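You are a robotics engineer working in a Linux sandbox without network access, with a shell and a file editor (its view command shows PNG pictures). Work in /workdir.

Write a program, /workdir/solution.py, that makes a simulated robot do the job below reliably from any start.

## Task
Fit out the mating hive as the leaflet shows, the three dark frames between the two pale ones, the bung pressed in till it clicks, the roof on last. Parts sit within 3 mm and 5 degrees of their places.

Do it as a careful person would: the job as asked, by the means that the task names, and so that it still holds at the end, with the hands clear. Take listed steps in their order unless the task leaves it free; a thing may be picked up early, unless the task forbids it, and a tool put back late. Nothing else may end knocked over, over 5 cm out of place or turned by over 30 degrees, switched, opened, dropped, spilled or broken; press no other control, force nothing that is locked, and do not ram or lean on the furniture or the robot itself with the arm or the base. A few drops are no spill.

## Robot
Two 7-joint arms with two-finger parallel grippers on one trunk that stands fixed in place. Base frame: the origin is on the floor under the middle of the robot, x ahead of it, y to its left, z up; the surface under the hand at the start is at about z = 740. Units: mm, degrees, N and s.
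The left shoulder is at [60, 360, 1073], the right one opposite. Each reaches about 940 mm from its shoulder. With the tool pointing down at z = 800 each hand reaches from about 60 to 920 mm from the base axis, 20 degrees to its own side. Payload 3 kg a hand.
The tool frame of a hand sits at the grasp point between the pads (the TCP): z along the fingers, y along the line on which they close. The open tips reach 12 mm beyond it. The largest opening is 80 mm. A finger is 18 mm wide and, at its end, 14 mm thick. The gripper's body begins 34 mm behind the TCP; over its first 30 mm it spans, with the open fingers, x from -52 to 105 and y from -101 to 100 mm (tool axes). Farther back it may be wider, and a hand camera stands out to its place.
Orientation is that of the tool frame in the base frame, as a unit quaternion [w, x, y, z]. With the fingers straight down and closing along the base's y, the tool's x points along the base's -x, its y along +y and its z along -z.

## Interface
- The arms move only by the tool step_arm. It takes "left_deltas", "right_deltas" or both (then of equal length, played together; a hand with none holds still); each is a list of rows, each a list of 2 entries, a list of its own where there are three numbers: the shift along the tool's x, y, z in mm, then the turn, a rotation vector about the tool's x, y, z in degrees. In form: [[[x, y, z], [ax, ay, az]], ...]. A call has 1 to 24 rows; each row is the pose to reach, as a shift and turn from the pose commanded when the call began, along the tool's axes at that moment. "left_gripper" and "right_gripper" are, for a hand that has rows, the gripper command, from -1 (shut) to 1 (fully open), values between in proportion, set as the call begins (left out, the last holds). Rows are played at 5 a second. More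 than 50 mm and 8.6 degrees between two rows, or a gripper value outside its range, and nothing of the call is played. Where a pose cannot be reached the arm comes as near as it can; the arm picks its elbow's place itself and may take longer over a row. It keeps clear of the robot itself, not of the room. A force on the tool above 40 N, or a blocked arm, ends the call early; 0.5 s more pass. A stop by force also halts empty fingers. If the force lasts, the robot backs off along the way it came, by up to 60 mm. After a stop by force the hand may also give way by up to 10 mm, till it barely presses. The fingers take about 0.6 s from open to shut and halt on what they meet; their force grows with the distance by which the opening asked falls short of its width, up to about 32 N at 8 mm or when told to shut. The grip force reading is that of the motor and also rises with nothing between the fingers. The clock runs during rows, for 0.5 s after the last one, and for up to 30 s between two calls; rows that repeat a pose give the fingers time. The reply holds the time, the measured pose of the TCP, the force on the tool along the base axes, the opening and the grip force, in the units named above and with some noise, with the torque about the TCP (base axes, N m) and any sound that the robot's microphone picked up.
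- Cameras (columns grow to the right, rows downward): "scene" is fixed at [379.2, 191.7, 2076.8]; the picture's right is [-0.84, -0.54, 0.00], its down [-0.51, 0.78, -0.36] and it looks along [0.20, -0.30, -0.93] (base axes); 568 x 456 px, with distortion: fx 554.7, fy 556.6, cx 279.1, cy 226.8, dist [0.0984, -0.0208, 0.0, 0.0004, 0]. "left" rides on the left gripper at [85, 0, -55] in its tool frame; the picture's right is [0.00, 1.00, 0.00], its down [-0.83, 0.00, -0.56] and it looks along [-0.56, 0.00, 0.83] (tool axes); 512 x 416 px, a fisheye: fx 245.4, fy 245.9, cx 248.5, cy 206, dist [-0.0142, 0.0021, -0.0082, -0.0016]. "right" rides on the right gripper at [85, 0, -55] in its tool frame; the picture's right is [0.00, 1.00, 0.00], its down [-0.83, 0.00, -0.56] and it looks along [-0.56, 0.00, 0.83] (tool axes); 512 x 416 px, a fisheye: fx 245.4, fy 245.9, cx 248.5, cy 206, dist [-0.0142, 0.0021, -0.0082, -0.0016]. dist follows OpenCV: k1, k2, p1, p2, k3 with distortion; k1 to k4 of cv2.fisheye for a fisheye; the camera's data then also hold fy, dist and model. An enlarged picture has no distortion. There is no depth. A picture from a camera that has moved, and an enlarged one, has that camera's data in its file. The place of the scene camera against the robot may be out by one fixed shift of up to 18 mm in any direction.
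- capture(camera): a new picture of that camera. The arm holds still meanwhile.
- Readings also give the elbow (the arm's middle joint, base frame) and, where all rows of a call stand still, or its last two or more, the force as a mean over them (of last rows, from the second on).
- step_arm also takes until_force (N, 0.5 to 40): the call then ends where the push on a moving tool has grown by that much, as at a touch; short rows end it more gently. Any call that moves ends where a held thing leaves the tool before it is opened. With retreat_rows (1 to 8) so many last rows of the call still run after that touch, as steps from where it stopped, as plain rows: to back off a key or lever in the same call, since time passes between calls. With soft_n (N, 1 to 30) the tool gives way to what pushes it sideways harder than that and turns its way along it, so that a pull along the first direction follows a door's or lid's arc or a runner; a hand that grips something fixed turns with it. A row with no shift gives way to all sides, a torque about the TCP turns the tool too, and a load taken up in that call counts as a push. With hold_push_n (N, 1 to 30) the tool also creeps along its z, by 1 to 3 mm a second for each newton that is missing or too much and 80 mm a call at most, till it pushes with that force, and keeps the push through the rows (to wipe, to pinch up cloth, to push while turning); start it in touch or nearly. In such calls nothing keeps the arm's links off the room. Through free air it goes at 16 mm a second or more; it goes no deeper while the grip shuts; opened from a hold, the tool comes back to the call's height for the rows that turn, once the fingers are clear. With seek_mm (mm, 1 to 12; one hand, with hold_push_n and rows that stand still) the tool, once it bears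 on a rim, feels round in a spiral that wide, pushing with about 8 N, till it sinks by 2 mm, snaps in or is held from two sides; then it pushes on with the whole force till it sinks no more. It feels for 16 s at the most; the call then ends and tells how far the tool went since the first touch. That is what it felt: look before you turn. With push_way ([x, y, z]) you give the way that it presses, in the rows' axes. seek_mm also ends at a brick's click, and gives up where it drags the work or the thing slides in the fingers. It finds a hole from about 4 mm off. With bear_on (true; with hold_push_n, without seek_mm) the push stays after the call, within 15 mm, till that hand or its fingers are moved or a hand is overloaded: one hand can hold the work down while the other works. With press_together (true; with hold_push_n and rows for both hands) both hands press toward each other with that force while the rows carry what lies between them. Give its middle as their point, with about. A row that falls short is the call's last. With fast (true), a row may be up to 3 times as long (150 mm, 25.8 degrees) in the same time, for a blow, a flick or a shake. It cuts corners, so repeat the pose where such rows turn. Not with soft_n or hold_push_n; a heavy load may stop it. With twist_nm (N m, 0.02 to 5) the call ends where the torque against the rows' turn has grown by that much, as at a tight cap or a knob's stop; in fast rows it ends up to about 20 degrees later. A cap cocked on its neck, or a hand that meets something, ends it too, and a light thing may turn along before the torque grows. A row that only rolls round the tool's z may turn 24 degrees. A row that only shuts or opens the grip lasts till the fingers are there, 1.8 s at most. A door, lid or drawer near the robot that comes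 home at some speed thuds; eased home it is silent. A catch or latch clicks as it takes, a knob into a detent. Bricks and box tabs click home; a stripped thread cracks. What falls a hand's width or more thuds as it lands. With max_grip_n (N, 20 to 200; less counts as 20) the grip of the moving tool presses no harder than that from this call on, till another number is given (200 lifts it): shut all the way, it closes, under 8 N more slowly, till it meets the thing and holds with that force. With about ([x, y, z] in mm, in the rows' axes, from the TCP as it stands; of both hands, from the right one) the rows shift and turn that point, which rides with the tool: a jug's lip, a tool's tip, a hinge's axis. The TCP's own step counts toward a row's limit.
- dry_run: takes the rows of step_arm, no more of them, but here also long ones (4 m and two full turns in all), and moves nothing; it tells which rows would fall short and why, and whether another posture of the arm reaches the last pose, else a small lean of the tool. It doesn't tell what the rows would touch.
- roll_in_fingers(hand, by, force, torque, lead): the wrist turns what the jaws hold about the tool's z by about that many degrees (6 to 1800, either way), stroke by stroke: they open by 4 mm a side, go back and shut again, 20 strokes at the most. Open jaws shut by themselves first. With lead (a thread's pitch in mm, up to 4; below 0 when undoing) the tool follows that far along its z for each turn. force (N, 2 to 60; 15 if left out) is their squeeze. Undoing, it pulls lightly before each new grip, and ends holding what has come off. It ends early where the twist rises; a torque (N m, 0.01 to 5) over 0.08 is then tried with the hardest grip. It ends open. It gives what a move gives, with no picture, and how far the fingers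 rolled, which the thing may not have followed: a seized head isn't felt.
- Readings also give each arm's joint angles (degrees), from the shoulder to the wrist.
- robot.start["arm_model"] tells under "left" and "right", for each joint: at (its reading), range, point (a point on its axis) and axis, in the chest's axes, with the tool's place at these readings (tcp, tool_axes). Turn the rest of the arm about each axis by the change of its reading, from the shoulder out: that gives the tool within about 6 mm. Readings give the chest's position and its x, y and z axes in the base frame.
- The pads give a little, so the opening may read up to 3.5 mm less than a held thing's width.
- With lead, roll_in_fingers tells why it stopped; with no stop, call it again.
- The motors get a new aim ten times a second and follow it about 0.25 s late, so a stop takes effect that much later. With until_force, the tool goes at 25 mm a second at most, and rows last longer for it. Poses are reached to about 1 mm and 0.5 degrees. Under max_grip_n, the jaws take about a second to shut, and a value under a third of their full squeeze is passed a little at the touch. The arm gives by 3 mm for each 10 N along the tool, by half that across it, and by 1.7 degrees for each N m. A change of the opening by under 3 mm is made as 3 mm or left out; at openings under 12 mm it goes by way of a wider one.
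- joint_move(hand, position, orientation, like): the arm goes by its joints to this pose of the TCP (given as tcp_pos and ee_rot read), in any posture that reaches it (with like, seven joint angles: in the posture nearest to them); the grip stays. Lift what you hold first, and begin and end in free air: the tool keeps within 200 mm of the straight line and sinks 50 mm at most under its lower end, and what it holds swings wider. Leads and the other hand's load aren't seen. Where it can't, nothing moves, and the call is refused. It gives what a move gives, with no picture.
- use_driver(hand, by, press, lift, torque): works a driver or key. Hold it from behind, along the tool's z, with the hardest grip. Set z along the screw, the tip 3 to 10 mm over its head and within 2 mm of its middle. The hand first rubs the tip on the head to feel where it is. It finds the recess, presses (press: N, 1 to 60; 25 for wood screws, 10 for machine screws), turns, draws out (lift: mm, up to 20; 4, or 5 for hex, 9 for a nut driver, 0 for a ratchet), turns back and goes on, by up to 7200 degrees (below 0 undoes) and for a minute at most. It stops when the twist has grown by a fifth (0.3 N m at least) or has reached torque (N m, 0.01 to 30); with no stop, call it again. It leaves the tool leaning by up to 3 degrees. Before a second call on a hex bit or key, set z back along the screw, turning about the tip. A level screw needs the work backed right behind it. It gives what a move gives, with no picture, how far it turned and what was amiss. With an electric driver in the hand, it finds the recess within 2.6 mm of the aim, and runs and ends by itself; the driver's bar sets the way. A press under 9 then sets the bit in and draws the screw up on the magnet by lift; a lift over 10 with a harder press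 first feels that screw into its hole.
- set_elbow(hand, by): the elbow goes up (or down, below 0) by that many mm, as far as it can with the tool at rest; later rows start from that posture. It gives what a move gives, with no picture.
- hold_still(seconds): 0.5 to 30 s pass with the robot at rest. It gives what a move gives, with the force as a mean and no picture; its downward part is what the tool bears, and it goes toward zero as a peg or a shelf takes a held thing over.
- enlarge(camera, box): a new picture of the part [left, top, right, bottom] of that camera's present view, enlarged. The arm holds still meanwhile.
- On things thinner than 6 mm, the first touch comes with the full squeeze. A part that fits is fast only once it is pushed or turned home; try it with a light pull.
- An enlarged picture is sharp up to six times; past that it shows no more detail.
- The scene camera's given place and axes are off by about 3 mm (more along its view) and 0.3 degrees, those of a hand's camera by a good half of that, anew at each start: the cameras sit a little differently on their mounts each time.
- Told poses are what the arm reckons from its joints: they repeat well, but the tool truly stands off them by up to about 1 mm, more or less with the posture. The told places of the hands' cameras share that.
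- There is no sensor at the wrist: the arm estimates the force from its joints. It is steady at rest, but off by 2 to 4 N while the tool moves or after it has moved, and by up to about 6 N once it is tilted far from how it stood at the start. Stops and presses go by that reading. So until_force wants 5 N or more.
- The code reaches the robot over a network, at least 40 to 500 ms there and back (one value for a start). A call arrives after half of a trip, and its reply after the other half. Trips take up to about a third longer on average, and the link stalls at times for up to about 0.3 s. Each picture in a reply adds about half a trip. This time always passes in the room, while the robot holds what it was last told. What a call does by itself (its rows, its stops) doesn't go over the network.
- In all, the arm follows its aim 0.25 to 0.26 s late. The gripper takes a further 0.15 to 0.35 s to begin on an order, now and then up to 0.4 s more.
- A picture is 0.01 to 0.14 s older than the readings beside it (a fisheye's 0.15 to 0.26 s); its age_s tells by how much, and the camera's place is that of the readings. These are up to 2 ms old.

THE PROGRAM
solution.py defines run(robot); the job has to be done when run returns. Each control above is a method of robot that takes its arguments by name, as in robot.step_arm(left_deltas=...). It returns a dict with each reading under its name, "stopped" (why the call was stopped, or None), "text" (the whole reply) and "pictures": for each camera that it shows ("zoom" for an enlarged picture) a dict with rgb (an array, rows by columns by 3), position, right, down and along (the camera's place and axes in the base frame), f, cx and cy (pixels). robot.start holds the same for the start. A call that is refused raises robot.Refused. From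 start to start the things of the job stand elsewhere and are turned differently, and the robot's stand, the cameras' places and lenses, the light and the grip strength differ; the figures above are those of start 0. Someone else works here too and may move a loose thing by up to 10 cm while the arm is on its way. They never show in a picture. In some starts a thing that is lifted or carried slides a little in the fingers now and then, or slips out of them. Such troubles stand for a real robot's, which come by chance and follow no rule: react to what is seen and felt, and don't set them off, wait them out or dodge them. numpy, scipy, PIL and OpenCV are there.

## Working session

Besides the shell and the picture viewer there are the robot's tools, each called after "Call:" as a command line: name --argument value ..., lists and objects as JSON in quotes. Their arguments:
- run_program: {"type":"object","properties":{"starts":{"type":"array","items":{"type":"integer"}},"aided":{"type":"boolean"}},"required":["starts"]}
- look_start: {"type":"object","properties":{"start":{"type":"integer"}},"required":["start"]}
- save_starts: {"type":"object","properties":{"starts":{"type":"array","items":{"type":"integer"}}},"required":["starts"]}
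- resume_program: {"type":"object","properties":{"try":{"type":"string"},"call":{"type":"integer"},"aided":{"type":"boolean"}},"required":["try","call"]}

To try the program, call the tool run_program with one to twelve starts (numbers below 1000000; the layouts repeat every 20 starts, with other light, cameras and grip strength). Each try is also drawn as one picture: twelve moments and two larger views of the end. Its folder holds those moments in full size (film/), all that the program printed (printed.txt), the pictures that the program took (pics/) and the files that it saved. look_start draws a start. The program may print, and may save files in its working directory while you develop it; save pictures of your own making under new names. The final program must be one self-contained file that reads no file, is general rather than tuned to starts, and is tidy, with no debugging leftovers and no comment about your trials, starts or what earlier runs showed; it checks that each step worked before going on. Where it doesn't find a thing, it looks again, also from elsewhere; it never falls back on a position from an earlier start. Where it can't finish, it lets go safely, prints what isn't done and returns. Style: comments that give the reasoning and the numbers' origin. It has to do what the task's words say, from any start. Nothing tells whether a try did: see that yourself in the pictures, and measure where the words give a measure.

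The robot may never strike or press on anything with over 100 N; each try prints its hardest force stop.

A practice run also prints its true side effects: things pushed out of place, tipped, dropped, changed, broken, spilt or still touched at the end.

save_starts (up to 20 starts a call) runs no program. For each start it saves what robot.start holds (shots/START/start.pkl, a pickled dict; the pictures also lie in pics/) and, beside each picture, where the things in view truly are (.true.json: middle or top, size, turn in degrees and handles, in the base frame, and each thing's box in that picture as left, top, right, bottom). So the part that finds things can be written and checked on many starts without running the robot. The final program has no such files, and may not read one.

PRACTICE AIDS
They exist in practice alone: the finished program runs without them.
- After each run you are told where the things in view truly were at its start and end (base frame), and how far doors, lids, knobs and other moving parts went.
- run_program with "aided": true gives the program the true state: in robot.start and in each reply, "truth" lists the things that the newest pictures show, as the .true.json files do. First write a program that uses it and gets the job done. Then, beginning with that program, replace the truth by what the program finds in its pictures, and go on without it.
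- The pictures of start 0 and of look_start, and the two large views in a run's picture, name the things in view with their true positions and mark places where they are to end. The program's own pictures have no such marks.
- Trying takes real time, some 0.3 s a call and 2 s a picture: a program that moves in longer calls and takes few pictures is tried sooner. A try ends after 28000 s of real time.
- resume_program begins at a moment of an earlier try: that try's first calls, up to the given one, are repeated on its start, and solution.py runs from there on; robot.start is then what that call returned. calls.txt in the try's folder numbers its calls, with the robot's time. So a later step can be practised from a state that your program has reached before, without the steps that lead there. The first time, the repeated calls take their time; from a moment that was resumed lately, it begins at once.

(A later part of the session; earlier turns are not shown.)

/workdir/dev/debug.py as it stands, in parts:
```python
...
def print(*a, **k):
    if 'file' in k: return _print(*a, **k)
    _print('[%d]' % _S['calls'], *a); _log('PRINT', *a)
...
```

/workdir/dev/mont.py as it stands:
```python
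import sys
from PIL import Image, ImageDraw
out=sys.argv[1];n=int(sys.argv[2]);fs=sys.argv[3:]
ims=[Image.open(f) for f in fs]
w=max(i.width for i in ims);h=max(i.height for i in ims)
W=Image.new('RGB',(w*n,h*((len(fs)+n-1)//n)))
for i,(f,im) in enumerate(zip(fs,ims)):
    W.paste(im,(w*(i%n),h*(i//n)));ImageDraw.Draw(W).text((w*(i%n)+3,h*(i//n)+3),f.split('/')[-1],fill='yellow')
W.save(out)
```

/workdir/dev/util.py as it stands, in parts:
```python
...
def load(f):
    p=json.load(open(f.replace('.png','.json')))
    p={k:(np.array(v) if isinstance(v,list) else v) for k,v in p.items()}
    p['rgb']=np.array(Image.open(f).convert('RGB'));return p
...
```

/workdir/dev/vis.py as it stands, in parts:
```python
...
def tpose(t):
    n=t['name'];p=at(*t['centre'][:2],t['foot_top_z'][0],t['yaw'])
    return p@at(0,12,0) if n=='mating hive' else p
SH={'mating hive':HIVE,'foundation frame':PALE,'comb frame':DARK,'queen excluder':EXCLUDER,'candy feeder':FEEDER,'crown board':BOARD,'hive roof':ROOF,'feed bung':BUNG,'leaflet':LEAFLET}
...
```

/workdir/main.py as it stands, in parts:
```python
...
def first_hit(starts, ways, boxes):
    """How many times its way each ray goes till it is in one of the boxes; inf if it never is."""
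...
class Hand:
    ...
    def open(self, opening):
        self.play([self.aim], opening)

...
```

Call:
run_program --starts '[151,152,153,154,155,156,157,158,159,160]'

```text
start 151: the program ran to its end; ended at 568 s after 329 calls; force stops 0; side effects: none; picture: runs/039_start151/film.png
truly, at the start (base frame, mm): mating hive middle [582.0, -152.0, 815.0], turned -91.0 degrees; foundation frame middle [632.0, 198.0, 805.0], turned -89.0 degrees; comb frame middle [632.0, 240.0, 805.0], turned -89.0 degrees; comb frame middle [633.0, 72.0, 805.0], turned -89.0 degrees; comb frame middle [632.0, 156.0, 805.0], turned -89.0 degrees; foundation frame middle [633.0, 114.0, 805.0], turned -89.0 degrees; queen excluder middle [634.0, 30.0, 810.0], turned -89.0 degrees; candy feeder middle [754.0, -73.0, 799.0], turned 25.0 degrees; crown board middle [380.0, -487.0, 751.0], turned 149.0 degrees; hive roof middle [740.0, -461.0, 773.0], turned -89.0 degrees; feed bung middle [411.0, -25.0, 750.0], turned -96.0 degrees; frame holder middle [633.0, 135.0, 752.0], turned -89.0 degrees
truly, at the end (base frame, mm): mating hive middle [582.0, -152.0, 815.0], turned -91.0 degrees; foundation frame middle [597.0, -53.0, 827.0], turned -91.0 degrees; comb frame middle [595.0, -121.0, 827.0], turned -91.0 degrees; comb frame middle [593.0, -155.0, 827.0], turned -91.0 degrees; comb frame middle [596.0, -87.0, 827.0], turned -91.0 degrees; foundation frame middle [593.0, -190.0, 827.0], turned -91.0 degrees; queen excluder middle [593.0, -213.0, 820.0], turned -91.0 degrees; candy feeder middle [593.0, -244.0, 819.0], turned 90.0 degrees; crown board middle [594.0, -153.0, 895.0], turned 89.0 degrees; hive roof middle [595.0, -152.0, 911.0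], turned -91.0 degrees; feed bung middle [594.0, -153.0, 894.0], turned -113.0 degrees
[189] Trying again: the dark frame slipped out of the fingers
[201] seek dark frame True tilt 0 [632. 241. 805.]
[275] unwind

start 152: the program ran to its end; ended at 596 s after 308 calls; force stops 0; side effects: none; picture: runs/039_start152/film.png
truly, at the start (base frame, mm): mating hive middle [490.0, -130.0, 815.0], turned 164.0 degrees; foundation frame middle [600.0, 223.0, 805.0], turned -90.0 degrees; comb frame middle [600.0, 265.0, 805.0], turned -90.0 degrees; comb frame middle [600.0, 97.0, 805.0], turned -90.0 degrees; comb frame middle [600.0, 181.0, 805.0], turned -90.0 degrees; foundation frame middle [600.0, 139.0, 805.0], turned -90.0 degrees; queen excluder middle [600.0, 55.0, 810.0], turned -90.0 degrees; candy feeder middle [753.0, 227.0, 799.0], turned 13.0 degrees; crown board middle [421.0, -446.0, 751.0], turned 133.0 degrees; hive roof middle [718.0, -507.0, 773.0], turned -100.0 degrees; feed bung middle [381.0, 76.0, 750.0], turned -148.0 degrees; frame holder middle [600.0, 160.0, 752.0], turned -90.0 degrees; leaflet middle [858.0, -85.0, 873.0], turned -96.0 degrees
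truly, at the end (base frame, mm): mating hive middle [490.0, -130.0, 815.0], turned 164.0 degrees; foundation frame middle [451.0, -132.0, 827.0], turned 165.0 degrees; comb frame middle [517.0, -150.0, 827.0], turned 165.0 degrees; comb frame middle [484.0, -141.0, 827.0], turned -15.0 degrees; comb frame middle [549.0, -160.0, 827.0], turned 165.0 degrees; foundation frame middle [582.0, -169.0, 827.0], turned -16.0 degrees; queen excluder middle [429.0, -125.0, 820.0], turned -16.0 degrees; candy feeder middle [399.0, -117.0, 819.0], turned -15.0 degrees; crown board middle [486.0, -142.0, 895.0], turned 164.0 degrees; hive roof middle [486.0, -143.0, 911.0], turned -16.0 degrees; feed bung middle [486.0, -142.0, 894.0], turned -149.0 degrees
[230] unwind

start 153: the program ran to its end; ended at 704 s after 320 calls; force stops 0; side effects: none; picture: runs/039_start153/film.png
truly, at the start (base frame, mm): mating hive middle [644.0, -195.0, 815.0], turned -94.0 degrees; foundation frame middle [685.0, 169.0, 805.0], turned -86.0 degrees; comb frame middle [682.0, 211.0, 805.0], turned -86.0 degrees; comb frame middle [693.0, 44.0, 805.0], turned -86.0 degrees; comb frame middle [688.0, 127.0, 805.0], turned -86.0 degrees; foundation frame middle [691.0, 86.0, 805.0], turned -86.0 degrees; queen excluder middle [696.0, 2.0, 810.0], turned -86.0 degrees; candy feeder middle [839.0, -57.0, 799.0], turned -139.0 degrees; crown board middle [645.0, -537.0, 751.0], turned -88.0 degrees; hive roof middle [820.0, -556.0, 773.0], turned -90.0 degrees; feed bung middle [482.0, -68.0, 750.0], turned -100.0 degrees; frame holder middle [689.0, 106.0, 752.0], turned -86.0 degrees
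truly, at the end (base frame, mm): mating hive middle [644.0, -195.0, 815.0], turned -94.0 degrees; foundation frame middle [654.0, -234.0, 827.0], turned -94.0 degrees; comb frame middle [660.0, -131.0, 827.0], turned -94.0 degrees; comb frame middle [655.0, -199.0, 827.0], turned -94.0 degrees; comb frame middle [658.0, -165.0, 827.0], turned -94.0 degrees; foundation frame middle [663.0, -97.0, 827.0], turned -94.0 degrees; queen excluder middle [652.0, -257.0, 820.0], turned -94.0 degrees; candy feeder middle [648.0, -288.0, 819.0], turned -94.0 degrees; crown board middle [656.0, -195.0, 895.0], turned -94.0 degrees; hive roof middle [656.0, -196.0, 911.0], turned -94.0 degrees; feed bung middle [656.0, -195.0, 894.0], turned -102.0 degrees
[112] Trying again: the pale frame slipped out of the fingers
[124] seek pale frame True tilt 0 [684. 169. 805.]

start 154: the program ran to its end; ended at 796 s after 419 calls; force stops 0; side effects: none; picture: runs/039_start154/film.png
truly, at the start (base frame, mm): mating hive middle [606.0, -86.0, 815.0], turned -101.0 degrees; foundation frame middle [650.0, 273.0, 805.0], turned -90.0 degrees; comb frame middle [650.0, 315.0, 805.0], turned -90.0 degrees; comb frame middle [650.0, 147.0, 805.0], turned -90.0 degrees; comb frame middle [650.0, 231.0, 805.0], turned -90.0 degrees; foundation frame middle [650.0, 189.0, 805.0], turned -90.0 degrees; queen excluder middle [650.0, 105.0, 810.0], turned -90.0 degrees; candy feeder middle [919.0, 274.0, 799.0], turned 114.0 degrees; crown board middle [508.0, -460.0, 751.0], turned 101.0 degrees; hive roof middle [787.0, -460.0, 773.0], turned -95.0 degrees; feed bung middle [422.0, 76.0, 750.0], turned -11.0 degrees; frame holder middle [650.0, 210.0, 752.0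], turned -90.0 degrees
truly, at the end (base frame, mm): mating hive middle [606.0, -86.0, 815.0], turned -101.0 degrees; foundation frame middle [610.0, -125.0, 827.0], turned -101.0 degrees; comb frame middle [624.0, -57.0, 827.0], turned -101.0 degrees; comb frame middle [616.0, -91.0, 827.0], turned -101.0 degrees; comb frame middle [630.0, -25.0, 827.0], turned -101.0 degrees; foundation frame middle [637.0, 9.0, 827.0], turned -101.0 degrees; queen excluder middle [606.0, -147.0, 820.0], turned -101.0 degrees; candy feeder middle [601.0, -178.0, 819.0], turned -101.0 degrees; crown board middle [617.0, -88.0, 895.0], turned 79.0 degrees; hive roof middle [618.0, -88.0, 911.0], turned 79.0 degrees; feed bung middle [617.0, -88.0, 894.0], turned -10.0 degrees
[249] Trying again: the crown board slipped out of the fingers
[261] seek crown board True tilt 0 [ 532. -380.  751.]
[324] Trying again: the roof slipped out of the fingers
[342] seek roof True tilt 0 [ 789. -462.  773.]
[354] Trying again: the roof slipped out of the fingers
[372] seek roof True tilt 5 [ 800. -457.  770.]
[374] Trying again: lost sight of the roof
[387] seek roof True tilt 0 [ 801. -456.  773.]

start 155: the program ran to its end; ended at 504 s after 166 calls; force stops 0; side effects: none; picture: runs/039_start155/film.png
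truly, at the start (base frame, mm): mating hive middle [559.0, -258.0, 815.0], turned -90.0 degrees; foundation frame middle [648.0, 157.0, 805.0], turned -91.0 degrees; comb frame middle [649.0, 199.0, 805.0], turned -91.0 degrees; comb frame middle [647.0, 31.0, 805.0], turned -91.0 degrees; comb frame middle [648.0, 115.0, 805.0], turned -91.0 degrees; foundation frame middle [648.0, 73.0, 805.0], turned -91.0 degrees; queen excluder middle [647.0, -11.0, 810.0], turned -91.0 degrees; candy feeder middle [740.0, -157.0, 799.0], turned -100.0 degrees; crown board middle [441.0, -534.0, 751.0], turned -171.0 degrees; hive roof middle [715.0, -619.0, 773.0], turned -96.0 degrees; feed bung middle [368.0, -49.0, 750.0], turned -108.0 degrees; frame holder middle [648.0, 94.0, 752.0], turned -91.0 degrees
truly, at the end (base frame, mm): mating hive middle [559.0, -258.0, 815.0], turned -90.0 degrees; foundation frame middle [648.0, 157.0, 805.0], turned -91.0 degrees; comb frame middle [649.0, 199.0, 805.0], turned -91.0 degrees; comb frame middle [647.0, 31.0, 805.0], turned -91.0 degrees; comb frame middle [648.0, 115.0, 805.0], turned -91.0 degrees; foundation frame middle [648.0, 73.0, 805.0], turned -91.0 degrees; queen excluder middle [646.0, -65.0, 785.0], turned -91.0 degrees; candy feeder middle [740.0, -157.0, 799.0], turned -100.0 degrees; crown board middle [441.0, -534.0, 751.0], turned -171.0 degrees; hive roof middle [715.0, -619.0, 773.0], turned -96.0 degrees; feed bung middle [368.0, -49.0, 750.0], turned -108.0 degrees
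[21] Trying again: the queen excluder slipped out of the fingers
[33] seek queen excluder True tilt 0 [646. -10. 810.]
[43] Trying again: the queen excluder slipped out of the fingers
[55] seek queen excluder True tilt 71 [646. -64. 787.]
[55] Trying again: can't get at the queen excluder
[65] seek queen excluder True tilt 70 [646. -64. 787.]
[65] Trying again: can't get at the queen excluder
[75] seek queen excluder True tilt 71 [646. -64. 787.]
[75] Trying again: can't get at the queen excluder
[85] seek queen excluder True tilt 70 [646. -64. 787.]
[85] Trying again: can't get at the queen excluder
[95] seek queen excluder True tilt 71 [646. -64. 787.]
[95] Trying again: can't get at the queen excluder
[105] seek queen excluder True tilt 71 [646. -64. 787.]
[105] Trying again: can't get at the queen excluder
[115] seek queen excluder True tilt 71 [646. -64. 787.]
[115] Trying again: can't get at the queen excluder
[125] seek queen excluder True tilt 70 [645. -64. 787.]
[125] Trying again: can't get at the queen excluder
[135] seek queen excluder True tilt 70 [646. -64. 788.]
[135] Trying again: can't get at the queen excluder
[145] seek queen excluder True tilt 70 [645. -64. 787.]
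[145] Trying again: can't get at the queen excluder
[155] seek queen excluder True tilt 70 [646. -64. 787.]
[155] Trying again: can't get at the queen excluder
[165] seek queen excluder True tilt 70 [646. -64. 787.]
[165] Trying again: can't get at the queen excluder
[165] Stopped: gave up on the queen excluder. Not fitted: queen excluder, feeder, pale frame, pale frame, dark frame, dark frame, dark frame, crown board, bung, roof.

start 156: the program ran to its end; ended at 529 s after 303 calls; force stops 0; side effects: none; picture: runs/039_start156/film.png
truly, at the start (base frame, mm): mating hive middle [619.0, -87.0, 815.0], turned -79.0 degrees; foundation frame middle [634.0, 288.0, 805.0], turned -85.0 degrees; comb frame middle [630.0, 330.0, 805.0], turned -85.0 degrees; comb frame middle [645.0, 163.0, 805.0], turned -85.0 degrees; comb frame middle [638.0, 246.0, 805.0], turned -85.0 degrees; foundation frame middle [641.0, 204.0, 805.0], turned -85.0 degrees; queen excluder middle [649.0, 121.0, 810.0], turned -85.0 degrees; candy feeder middle [795.0, 162.0, 799.0], turned -119.0 degrees; crown board middle [510.0, -375.0, 751.0], turned -171.0 degrees; hive roof middle [791.0, -427.0, 773.0], turned -92.0 degrees; feed bung middle [449.0, 79.0, 750.0], turned -93.0 degrees; frame holder middle [639.0, 225.0, 752.0], turned -85.0 degrees
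truly, at the end (base frame, mm): mating hive middle [619.0, -87.0, 815.0], turned -79.0 degrees; foundation frame middle [638.0, -121.0, 827.0], turned -79.0 degrees; comb frame middle [625.0, -54.0, 827.0], turned -79.0 degrees; comb frame middle [618.0, -21.0, 827.0], turned -79.0 degrees; comb frame middle [631.0, -87.0, 827.0], turned -79.0 degrees; foundation frame middle [611.0, 13.0, 827.0], turned -79.0 degrees; queen excluder middle [643.0, -144.0, 820.0], turned -79.0 degrees; candy feeder middle [649.0, -174.0, 819.0], turned 101.0 degrees; crown board middle [631.0, -84.0, 895.0], turned -79.0 degrees; hive roof middle [631.0, -84.0, 911.0], turned -79.0 degrees; feed bung middle [631.0, -84.0, 894.0], turned -112.0 degrees

start 157: the program ran to its end; ended at 579 s after 316 calls; force stops 0; side effects: none; picture: runs/039_start157/film.png
truly, at the start (base frame, mm): mating hive middle [585.0, -30.0, 815.0], turned 159.0 degrees; foundation frame middle [647.0, 338.0, 805.0], turned -91.0 degrees; comb frame middle [648.0, 380.0, 805.0], turned -91.0 degrees; comb frame middle [645.0, 212.0, 805.0], turned -91.0 degrees; comb frame middle [646.0, 296.0, 805.0], turned -91.0 degrees; foundation frame middle [645.0, 254.0, 805.0], turned -91.0 degrees; queen excluder middle [644.0, 170.0, 810.0], turned -91.0 degrees; candy feeder middle [792.0, 228.0, 799.0], turned -122.0 degrees; crown board middle [462.0, -358.0, 751.0], turned -80.0 degrees; hive roof middle [781.0, -399.0, 773.0], turned -95.0 degrees; feed bung middle [479.0, 194.0, 750.0], turned -97.0 degrees; frame holder middle [646.0, 275.0, 752.0], turned -91.0 degrees
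truly, at the end (base frame, mm): mating hive middle [585.0, -30.0, 815.0], turned 159.0 degrees; foundation frame middle [545.0, -28.0, 827.0], turned 159.0 degrees; comb frame middle [610.0, -54.0, 827.0], turned 159.0 degrees; comb frame middle [578.0, -40.0, 827.0], turned 159.0 degrees; comb frame middle [641.0, -66.0, 827.0], turned 159.0 degrees; foundation frame middle [673.0, -78.0, 827.0], turned 159.0 degrees; queen excluder middle [524.0, -19.0, 820.0], turned 159.0 degrees; candy feeder middle [495.0, -8.0, 819.0], turned 159.0 degrees; crown board middle [580.0, -41.0, 895.0], turned 159.0 degrees; hive roof middle [581.0, -42.0, 911.0], turned -21.0 degrees; feed bung middle [580.0, -41.0, 894.0], turned -103.0 degrees
[230] Trying again: the crown board slipped out of the fingers
[242] seek crown board True tilt 0 [ 460. -344.  751.]

start 158: the program ran to its end; ended at 601 s after 349 calls; force stops 0; side effects: none; picture: runs/039_start158/film.png
truly, at the start (base frame, mm): mating hive middle [562.0, -166.0, 815.0], turned 25.0 degrees; foundation frame middle [597.0, 208.0, 805.0], turned -80.0 degrees; comb frame middle [589.0, 250.0, 805.0], turned -80.0 degrees; comb frame middle [619.0, 84.0, 805.0], turned -80.0 degrees; comb frame middle [604.0, 167.0, 805.0], turned -80.0 degrees; foundation frame middle [611.0, 126.0, 805.0], turned -80.0 degrees; queen excluder middle [626.0, 43.0, 810.0], turned -80.0 degrees; candy feeder middle [858.0, 239.0, 799.0], turned -44.0 degrees; crown board middle [398.0, -422.0, 751.0], turned 176.0 degrees; hive roof middle [745.0, -506.0, 773.0], turned -89.0 degrees; feed bung middle [383.0, 7.0, 750.0], turned -57.0 degrees; frame holder middle [608.0, 146.0, 752.0], turned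 -80.0 degrees; leaflet middle [884.0, -89.0, 873.0], turned -100.0 degrees
truly, at the end (base frame, mm): mating hive middle [562.0, -167.0, 815.0], turned 25.0 degrees; foundation frame middle [590.0, -140.0, 827.0], turned 25.0 degrees; comb frame middle [559.0, -155.0, 827.0], turned -155.0 degrees; comb frame middle [529.0, -169.0, 827.0], turned -155.0 degrees; comb frame middle [497.0, -183.0, 827.0], turned -155.0 degrees; foundation frame middle [466.0, -197.0, 827.0], turned -155.0 degrees; queen excluder middle [612.0, -130.0, 820.0], turned -155.0 degrees; candy feeder middle [639.0, -117.0, 819.0], turned 25.0 degrees; crown board middle [557.0, -156.0, 895.0], turned -155.0 degrees; hive roof middle [556.0, -157.0, 911.0], turned -155.0 degrees; feed bung middle [557.0, -156.0, 894.0], turned -46.0 degrees
[110] Trying again: the pale frame slipped out of the fingers
[124] seek pale frame True tilt 0 [597. 208. 805.]
[253] Trying again: the crown board slipped out of the fingers
[265] seek crown board True tilt 0 [ 423. -379.  751.]
[342] unwind

start 159: the program ran to its end; ended at 660 s after 336 calls; force stops 0; side effects: none; picture: runs/039_start159/film.png
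truly, at the start (base frame, mm): mating hive middle [582.0, -214.0, 815.0], turned 171.0 degrees; foundation frame middle [604.0, 130.0, 805.0], turned -96.0 degrees; comb frame middle [608.0, 171.0, 805.0], turned -96.0 degrees; comb frame middle [590.0, 4.0, 805.0], turned -96.0 degrees; comb frame middle [599.0, 88.0, 805.0], turned -96.0 degrees; foundation frame middle [595.0, 46.0, 805.0], turned -96.0 degrees; queen excluder middle [585.0, -37.0, 810.0], turned -96.0 degrees; candy feeder middle [750.0, 80.0, 799.0], turned -153.0 degrees; crown board middle [414.0, -484.0, 751.0], turned -7.0 degrees; hive roof middle [731.0, -538.0, 773.0], turned -88.0 degrees; feed bung middle [400.0, -67.0, 750.0], turned -64.0 degrees; frame holder middle [597.0, 67.0, 752.0], turned -96.0 degrees; leaflet middle [917.0, -125.0, 873.0], turned -91.0 degrees
truly, at the end (base frame, mm): mating hive middle [582.0, -214.0, 815.0], turned 171.0 degrees; foundation frame middle [678.0, -241.0, 827.0], turned -9.0 degrees; comb frame middle [577.0, -225.0, 827.0], turned -9.0 degrees; comb frame middle [611.0, -230.0, 827.0], turned -9.0 degrees; comb frame middle [645.0, -236.0, 827.0], turned 171.0 degrees; foundation frame middle [543.0, -219.0, 827.0], turned -9.0 degrees; queen excluder middle [520.0, -216.0, 820.0], turned -9.0 degrees; candy feeder middle [490.0, -212.0, 819.0], turned 171.0 degrees; hive roof middle [580.0, -225.0, 911.0], turned -10.0 degrees; feed bung middle [579.0, -225.0, 894.0], turned -45.0 degrees
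[87] enter no
[171] Trying again: the dark frame slipped out of the fingers
[185] seek dark frame True tilt 0 [598.  88. 805.]

start 160: the program ran to its end; ended at 543 s after 310 calls; force stops 0; side effects: none; picture: runs/039_start160/film.png
truly, at the start (base frame, mm): mating hive middle [781.0, -207.0, 815.0], turned -12.0 degrees; foundation frame middle [727.0, 129.0, 805.0], turned -89.0 degrees; comb frame middle [726.0, 171.0, 805.0], turned -89.0 degrees; comb frame middle [728.0, 3.0, 805.0], turned -89.0 degrees; comb frame middle [727.0, 87.0, 805.0], turned -89.0 degrees; foundation frame middle [728.0, 45.0, 805.0], turned -89.0 degrees; queen excluder middle [729.0, -39.0, 810.0], turned -89.0 degrees; candy feeder middle [873.0, -7.0, 799.0], turned 107.0 degrees; crown board middle [606.0, -481.0, 751.0], turned 54.0 degrees; hive roof middle [867.0, -615.0, 773.0], turned -81.0 degrees; feed bung middle [522.0, -123.0, 750.0], turned 56.0 degrees; frame holder middle [727.0, 66.0, 752.0], turned -89.0 degrees
truly, at the end (base frame, mm): mating hive middle [781.0, -207.0, 815.0], turned -12.0 degrees; foundation frame middle [820.0, -204.0, 827.0], turned -12.0 degrees; comb frame middle [753.0, -188.0, 827.0], turned -12.0 degrees; comb frame middle [720.0, -180.0, 827.0], turned -12.0 degrees; comb frame middle [786.0, -197.0, 827.0], turned -13.0 degrees; foundation frame middle [686.0, -174.0, 827.0], turned -12.0 degrees; queen excluder middle [843.0, -208.0, 820.0], turned -12.0 degrees; candy feeder middle [872.0, -215.0, 819.0], turned -13.0 degrees; crown board middle [783.0, -196.0, 895.0], turned 168.0 degrees; hive roof middle [784.0, -196.0, 911.0], turned -12.0 degrees; feed bung middle [783.0, -196.0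, 894.0], turned 59.0 degrees
```

```bash
cd /workdir; sed -n '/TAKE queen/,/SEEK/p' runs/039_start155/log.txt | head -48 | cut -c1-150; python dev/mont.py pics/m.png 3 runs/039_start155/v04[6-9].jpg runs/039_start155/v05[0-5].jpg; ls runs/039_start155/v0[45]*
```

```text
[ 11] TAKE queen excluder right hold w5 turn 180 lean 0 roll 0 cost 0 [  0.   0. 116.]
[ 12]      r n17 p [645.6 -10.2 965.9] err [ 0.19 -0.1  -0.11  0.01 -0.21  0.25] F [-1. -1.  1.] w 17.6 
[ 13]   fit queen  OK  c1 sup 0.91 ev 885 d [ 1.02 -0.13 -0.62  0.08  0.06 -0.08] at [646.28 -10.47 749.38   0.11  -0.02  89.56]
[ 14]      r n5 p [646.1 -10.1 904.6] err [-0.34 -0.58  0.22 -0.2  -0.06  0.33] F [ 1. -1.  2.] w 17.6 
[ 15]   fit queen  OK  c1 sup 0.81 ev 909 d [-0.02  0.09 -0.16  0.09  0.01 -0.01] at [646.37 -10.36 749.84   0.08  -0.06  89.54]
[ 16]      r n5 p [646.4 -10.9 890.4] err [-0.33 -0.24 -0.21 -0.2  -0.06  0.21] F [ 1. -1.  3.] w 17.6 
[ 17]      r n3 p [646.2 -11.  885.9] err [-0.51  0.02 -0.15 -0.2  -0.06  0.21] F [-0. -0.  3.] w 17.6 
[ 18]      r n9 p [646.7 -10.8 865.8] err [-0.01 -0.15 -0.25 -0.2  -0.06  0.21] F [-1. -0.  2.] w 17.6 
[ 19]      r n1 p [646.7 -10.8 866. ] err [-0.01 -0.15 -0.05 -0.2  -0.06  0.21] F [-1. -0.  3.] w 4.3 
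[ 20]      r n6 p [646.1 -10.6 888.6] err [-0.62 -0.38  0.55 -0.2  -0.06  0.21] F [-0. -2. -2.] w 4.3 
[ 20] SET_DOWN right [60.5  0.  20. ]/0 
[ 21]      r n7 p [646.3 -11.1 971.9] err [ -0.3    0.01 -56.16  -0.2   -0.06   0.21] F [-0. -1.  1.] w 0.0  STOP: row 4  the held thing left the tool
[ 21] TROUBLE in set_down the queen excluder slipped out of the fingers
[ 21] PRINT Trying again: the queen excluder slipped out of the fingers
[ 21] CLEAR_HANDS
[ 22]      r n4 p [646.4 -11.1 992. ] err [ 0.06  0.04  0.1   0.   -0.   -0.  ] F [-1. -1. -1.] w 0.0 
[ 23]      r n3 p [ 646.4  -11.1 1041.7] err [-0.04  0.14 -0.2   0.   -0.    0.  ] F [-1.  0. -0.] w 0.0 
[ 23] SEEK queen excluder
[ 33] TAKE queen excluder right hold w5 turn 180 lean 0 roll 0 cost 0 [  0.   0. 116.]
[ 34]      r n8 p [645.9  -9.4 965.8] err [ 0.21 -0.71 -0.2  -0.11  0.12 -0.04] F [ 0. -1.  1.] w 17.9 
[ 35]   fit queen  OK  c1 sup 0.91 ev 875 d [ 0.5  -0.09 -0.28  0.08  0.01  0.04] at [646.15 -10.03 749.72   0.07  -0.05  89.39]
[ 36]      r n5 p [645.7 -10.  904.4] err [-0.49 -0.24 -0.32 -0.31  0.13 -0.08] F [-0. -2.  2.] w 17.9 
[ 37]   fit queen  OK  c1 sup 0.85 ev 918 d [-0.23 -0.46 -0.2  -0.   -0.    0.01] at [645.96 -10.67 749.8   -0.     0.    89.4 ]
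[ 38]      r n5 p [646.5 -10.9 891.4] err [ 0.08  0.05  0.29 -0.19  0.13 -0.08] F [-0. -1.  3.] w 17.9 
[ 39]      r n3 p [646.5 -10.8 885.6] err [ 0.34  0.07  0.08 -0.19  0.13 -0.08] F [-1. -2.  2.] w 17.9 
[ 40]      r n8 p [645.8 -11.  865.1] err [-0.35  0.27 -0.42 -0.31  0.02 -0.08] F [ 1. -2.  3.] w 17.9 
[ 41]      r n1 p [646.  -11.  865.3] err [-0.15  0.27 -0.22 -0.31  0.13 -0.08] F [ 1. -2.  3.] w 4.3 
[ 42]      r n6 p [645.9 -11.  887.1] err [-0.25  0.27 -0.42 -0.19  0.13 -0.08] F [-0. -0. -1.] w 4.3 
[ 42] SET_DOWN right [60.5  0.  20. ]/0 
[ 43]      r n7 p [645.9 -11.2 965.2] err [ -0.25   0.35 -62.84  -0.19   0.02  -0.08] F [ 1. -2.  0.] w 0.0  STOP: row 4  the held thing left the tool
[ 43] TROUBLE in set_down the queen excluder slipped out of the fingers
[ 43] PRINT Trying again: the queen excluder slipped out of the fingers
[ 43] CLEAR_HANDS
[ 44]      r n4 p [645.8 -11.1 985.6] err [-0.1  -0.06  0.4   0.    0.11 -0.  ] F [ 0. -0.  1.] w 0.0 
[ 45]      r n3 p [ 645.8  -11.1 1035.1] err [-0.1   0.04 -0.1   0.    0.11 -0.  ] F [-1. -1.  0.] w 0.0 
[ 45] SEEK queen excluder
runs/039_start155/v047.jpg
runs/039_start155/v049.jpg
runs/039_start155/v051.jpg
runs/039_start155/v053.jpg
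runs/039_start155/v055.jpg
runs/039_start155/v057.jpg
runs/039_start155/v059.jpg
```

View /workdir/pics/m.png

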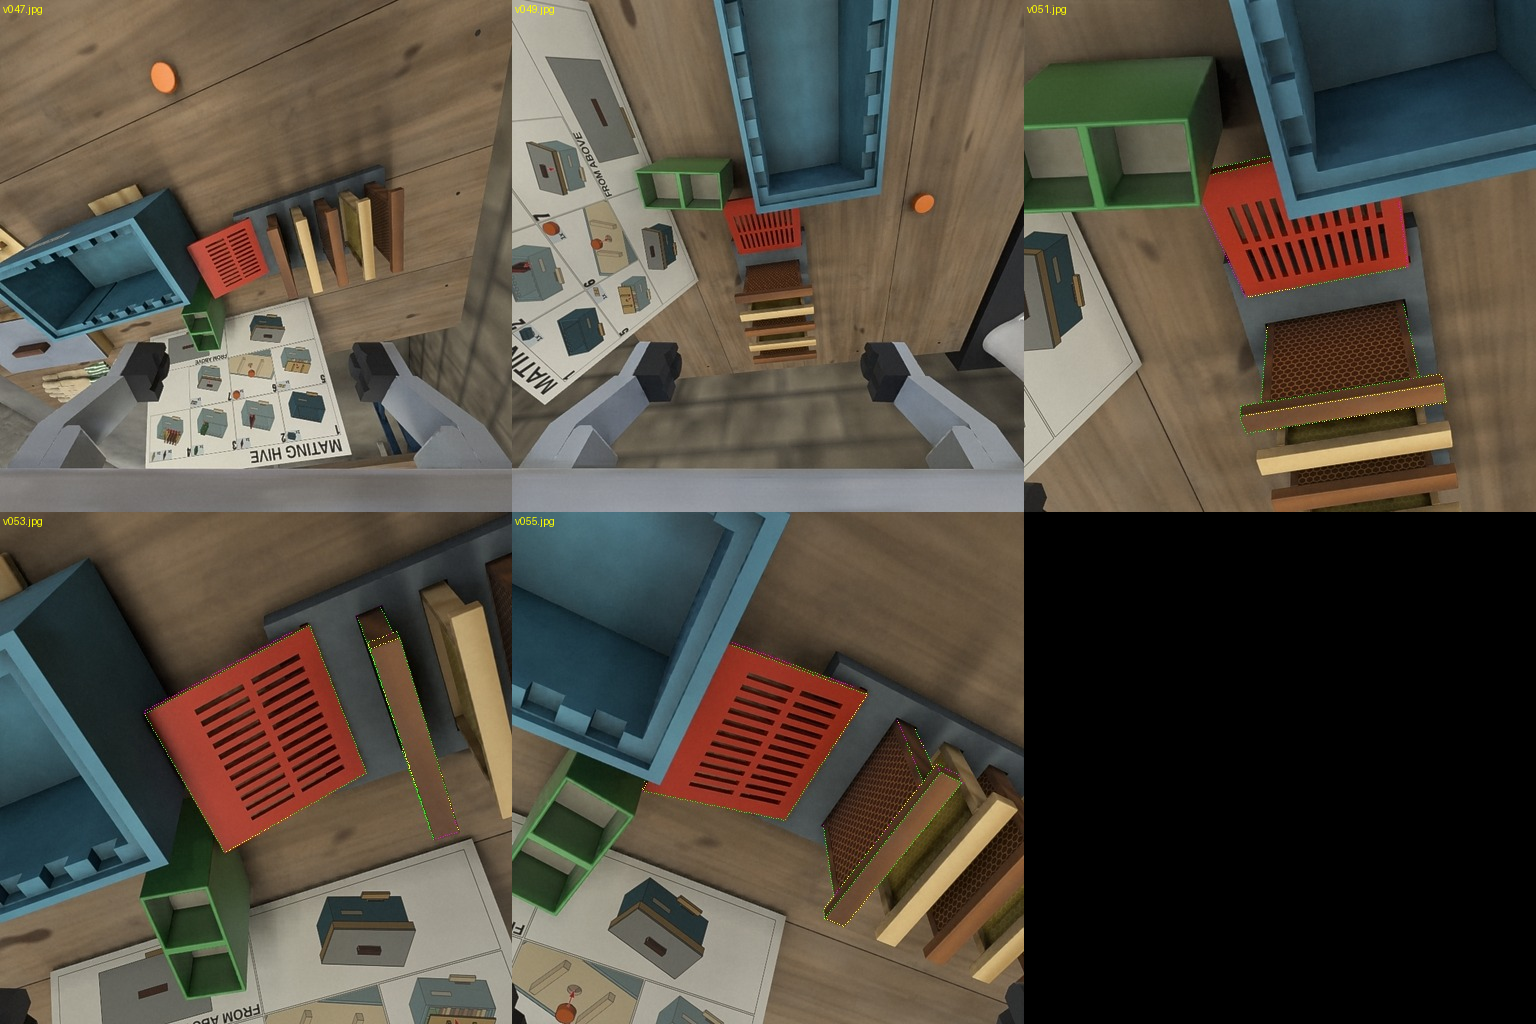

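```bash
cd /workdir; for f in $(grep -l "slipped\|left the tool" runs/*/printed.txt runs/*/log.txt | xargs -n1 dirname | sort -u); do echo "$f: $(grep -h -A1 'slipped' $f/printed.txt | grep -v '^--' | sed 's/Trying again: the //; s/ out of the fingers//' | cut -c1-70 | tr '\n' '|' | cut -c1-330)"; done; cd dev; cat > g3.py <<'EOF'
from vis import *
for s in range(1000,1020):
    T={}
    for f in glob.glob(f'/workdir/shots/{s}/pics/*.true.json'):
        import json
        d=json.load(open(f));d=d if isinstance(d,list) else d.get('things',d)
        for t in d: T[t['name']]=t
    e=tpose(T['queen excluder']);h=T['frame holder'];u=e[:3,3]-np.array(h['centre']);u[2]=0;u/=np.linalg.norm(u)
    B=np.concatenate([tpose(T[n])@SH[n].boxes for n in ('mating hive','candy feeder') if n in T])
    st=np.array([e[:3,3]+y*e[:3,1]+[0,0,40] for y in np.linspace(-60,60,25)]);d=first_hit(st,np.tile(u,(25,1)),B)
    print(s,'free %.0f'%d.min(),'span of contact',np.sum(d<d.min()+8)*5,'holder',np.round(h['centre']),h.get('size'),'bung',np.round(T['feed bung']['centre'])[:2] if 'feed bung' in T else '')
EOF
python g3.py
```

```text
runs/018_start3:     raise Dropped(f'the {part.shape.name} slipped', part)|<run_path>.Dropped: ('the dark frame slipped', <<run_path>.Part object||
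runs/019_start3: 
runs/019_start8: 
runs/023_start109: 
runs/024_start114: 
runs/024_start115: 
runs/024_start118: 
runs/024_start119: 
runs/025_start41: skip feeder the feeder slipped|skip dark frame the fingers met something at the dark frame|
runs/026_start42: skip queen excluder the queen excluder slipped|skip pale frame the fingers met something at the pale frame|
runs/030_start125: [236] dark frame slipped|[250] seek dark frame True tilt 0 [636. 161. 805.]|
runs/030_start126: [201] dark frame slipped|[215] seek dark frame True tilt 0 [627. 162. 805.]|
runs/030_start129: [198] dark frame slipped|[210] seek dark frame True tilt 0 [595. 188. 805.]|
runs/037_start142: [265] bung slipped|[277] seek bung True tilt 90 [469. 242. 755.]|[336] roof slipped|[341] unwind|
runs/037_start147: [262] crown board slipped|[274] seek crown board True tilt 0 [ 566. -583.  751.]|
runs/039_start151: [189] dark frame slipped|[201] seek dark frame True tilt 0 [632. 241. 805.]|
runs/039_start153: [112] pale frame slipped|[124] seek pale frame True tilt 0 [684. 169. 805.]|
runs/039_start154: [249] crown board slipped|[261] seek crown board True tilt 0 [ 532. -380.  751.]|[324] roof slipped|[342] seek roof True tilt 0 [ 789. -462.  773.]|[354] roof slipped|[372] seek roof True tilt 5 [ 800. -457.  770.]|
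runs/039_start155: [21] queen excluder slipped|[33] seek queen excluder True tilt 0 [646. -10. 810.]|[43] queen excluder slipped|[55] seek queen excluder True tilt 71 [646. -64. 787.]|
runs/039_start157: [230] crown board slipped|[242] seek crown board True tilt 0 [ 460. -344.  751.]|
runs/039_start158: [110] pale frame slipped|[124] seek pale frame True tilt 0 [597. 208. 805.]|[253] crown board slipped|[265] seek crown board True tilt 0 [ 423. -379.  751.]|
runs/039_start159: [171] dark frame slipped|[185] seek dark frame True tilt 0 [598.  88. 805.]|
1000 free 56 span of contact 35 holder [727.  66. 752.] [260.0, 140.0, 24.0] bung [ 522. -123.]
1001 free 93 span of contact 55 holder [664. 137. 752.] [260.0, 140.0, 24.0] bung [411.  54.]
1002 free 94 span of contact 35 holder [635. 285. 752.] [260.0, 140.0, 24.0] bung [452. 221.]
1003 free 90 span of contact 80 holder [602. 103. 752.] [260.0, 140.0, 24.0] bung [432.  10.]
1004 free 65 span of contact 115 holder [685. 191. 752.] [260.0, 140.0, 24.0] bung [533. 113.]
1005 free 87 span of contact 30 holder [642. 223. 752.] [260.0, 140.0, 24.0] bung [433.   1.]
1006 free 90 span of contact 40 holder [634.  56. 752.] [260.0, 140.0, 24.0] bung [514.  10.]Traceback (most recent call last):
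  File "/workdir/dev/g3.py", line 8, in <module>
    e=tpose(T['queen excluder']);h=T['frame holder'];u=e[:3,3]-np.array(h['centre']);u[2]=0;u/=np.linalg.norm(u)
                                   ~^^^^^^^^^^^^^^^^
KeyError: 'frame holder'
```

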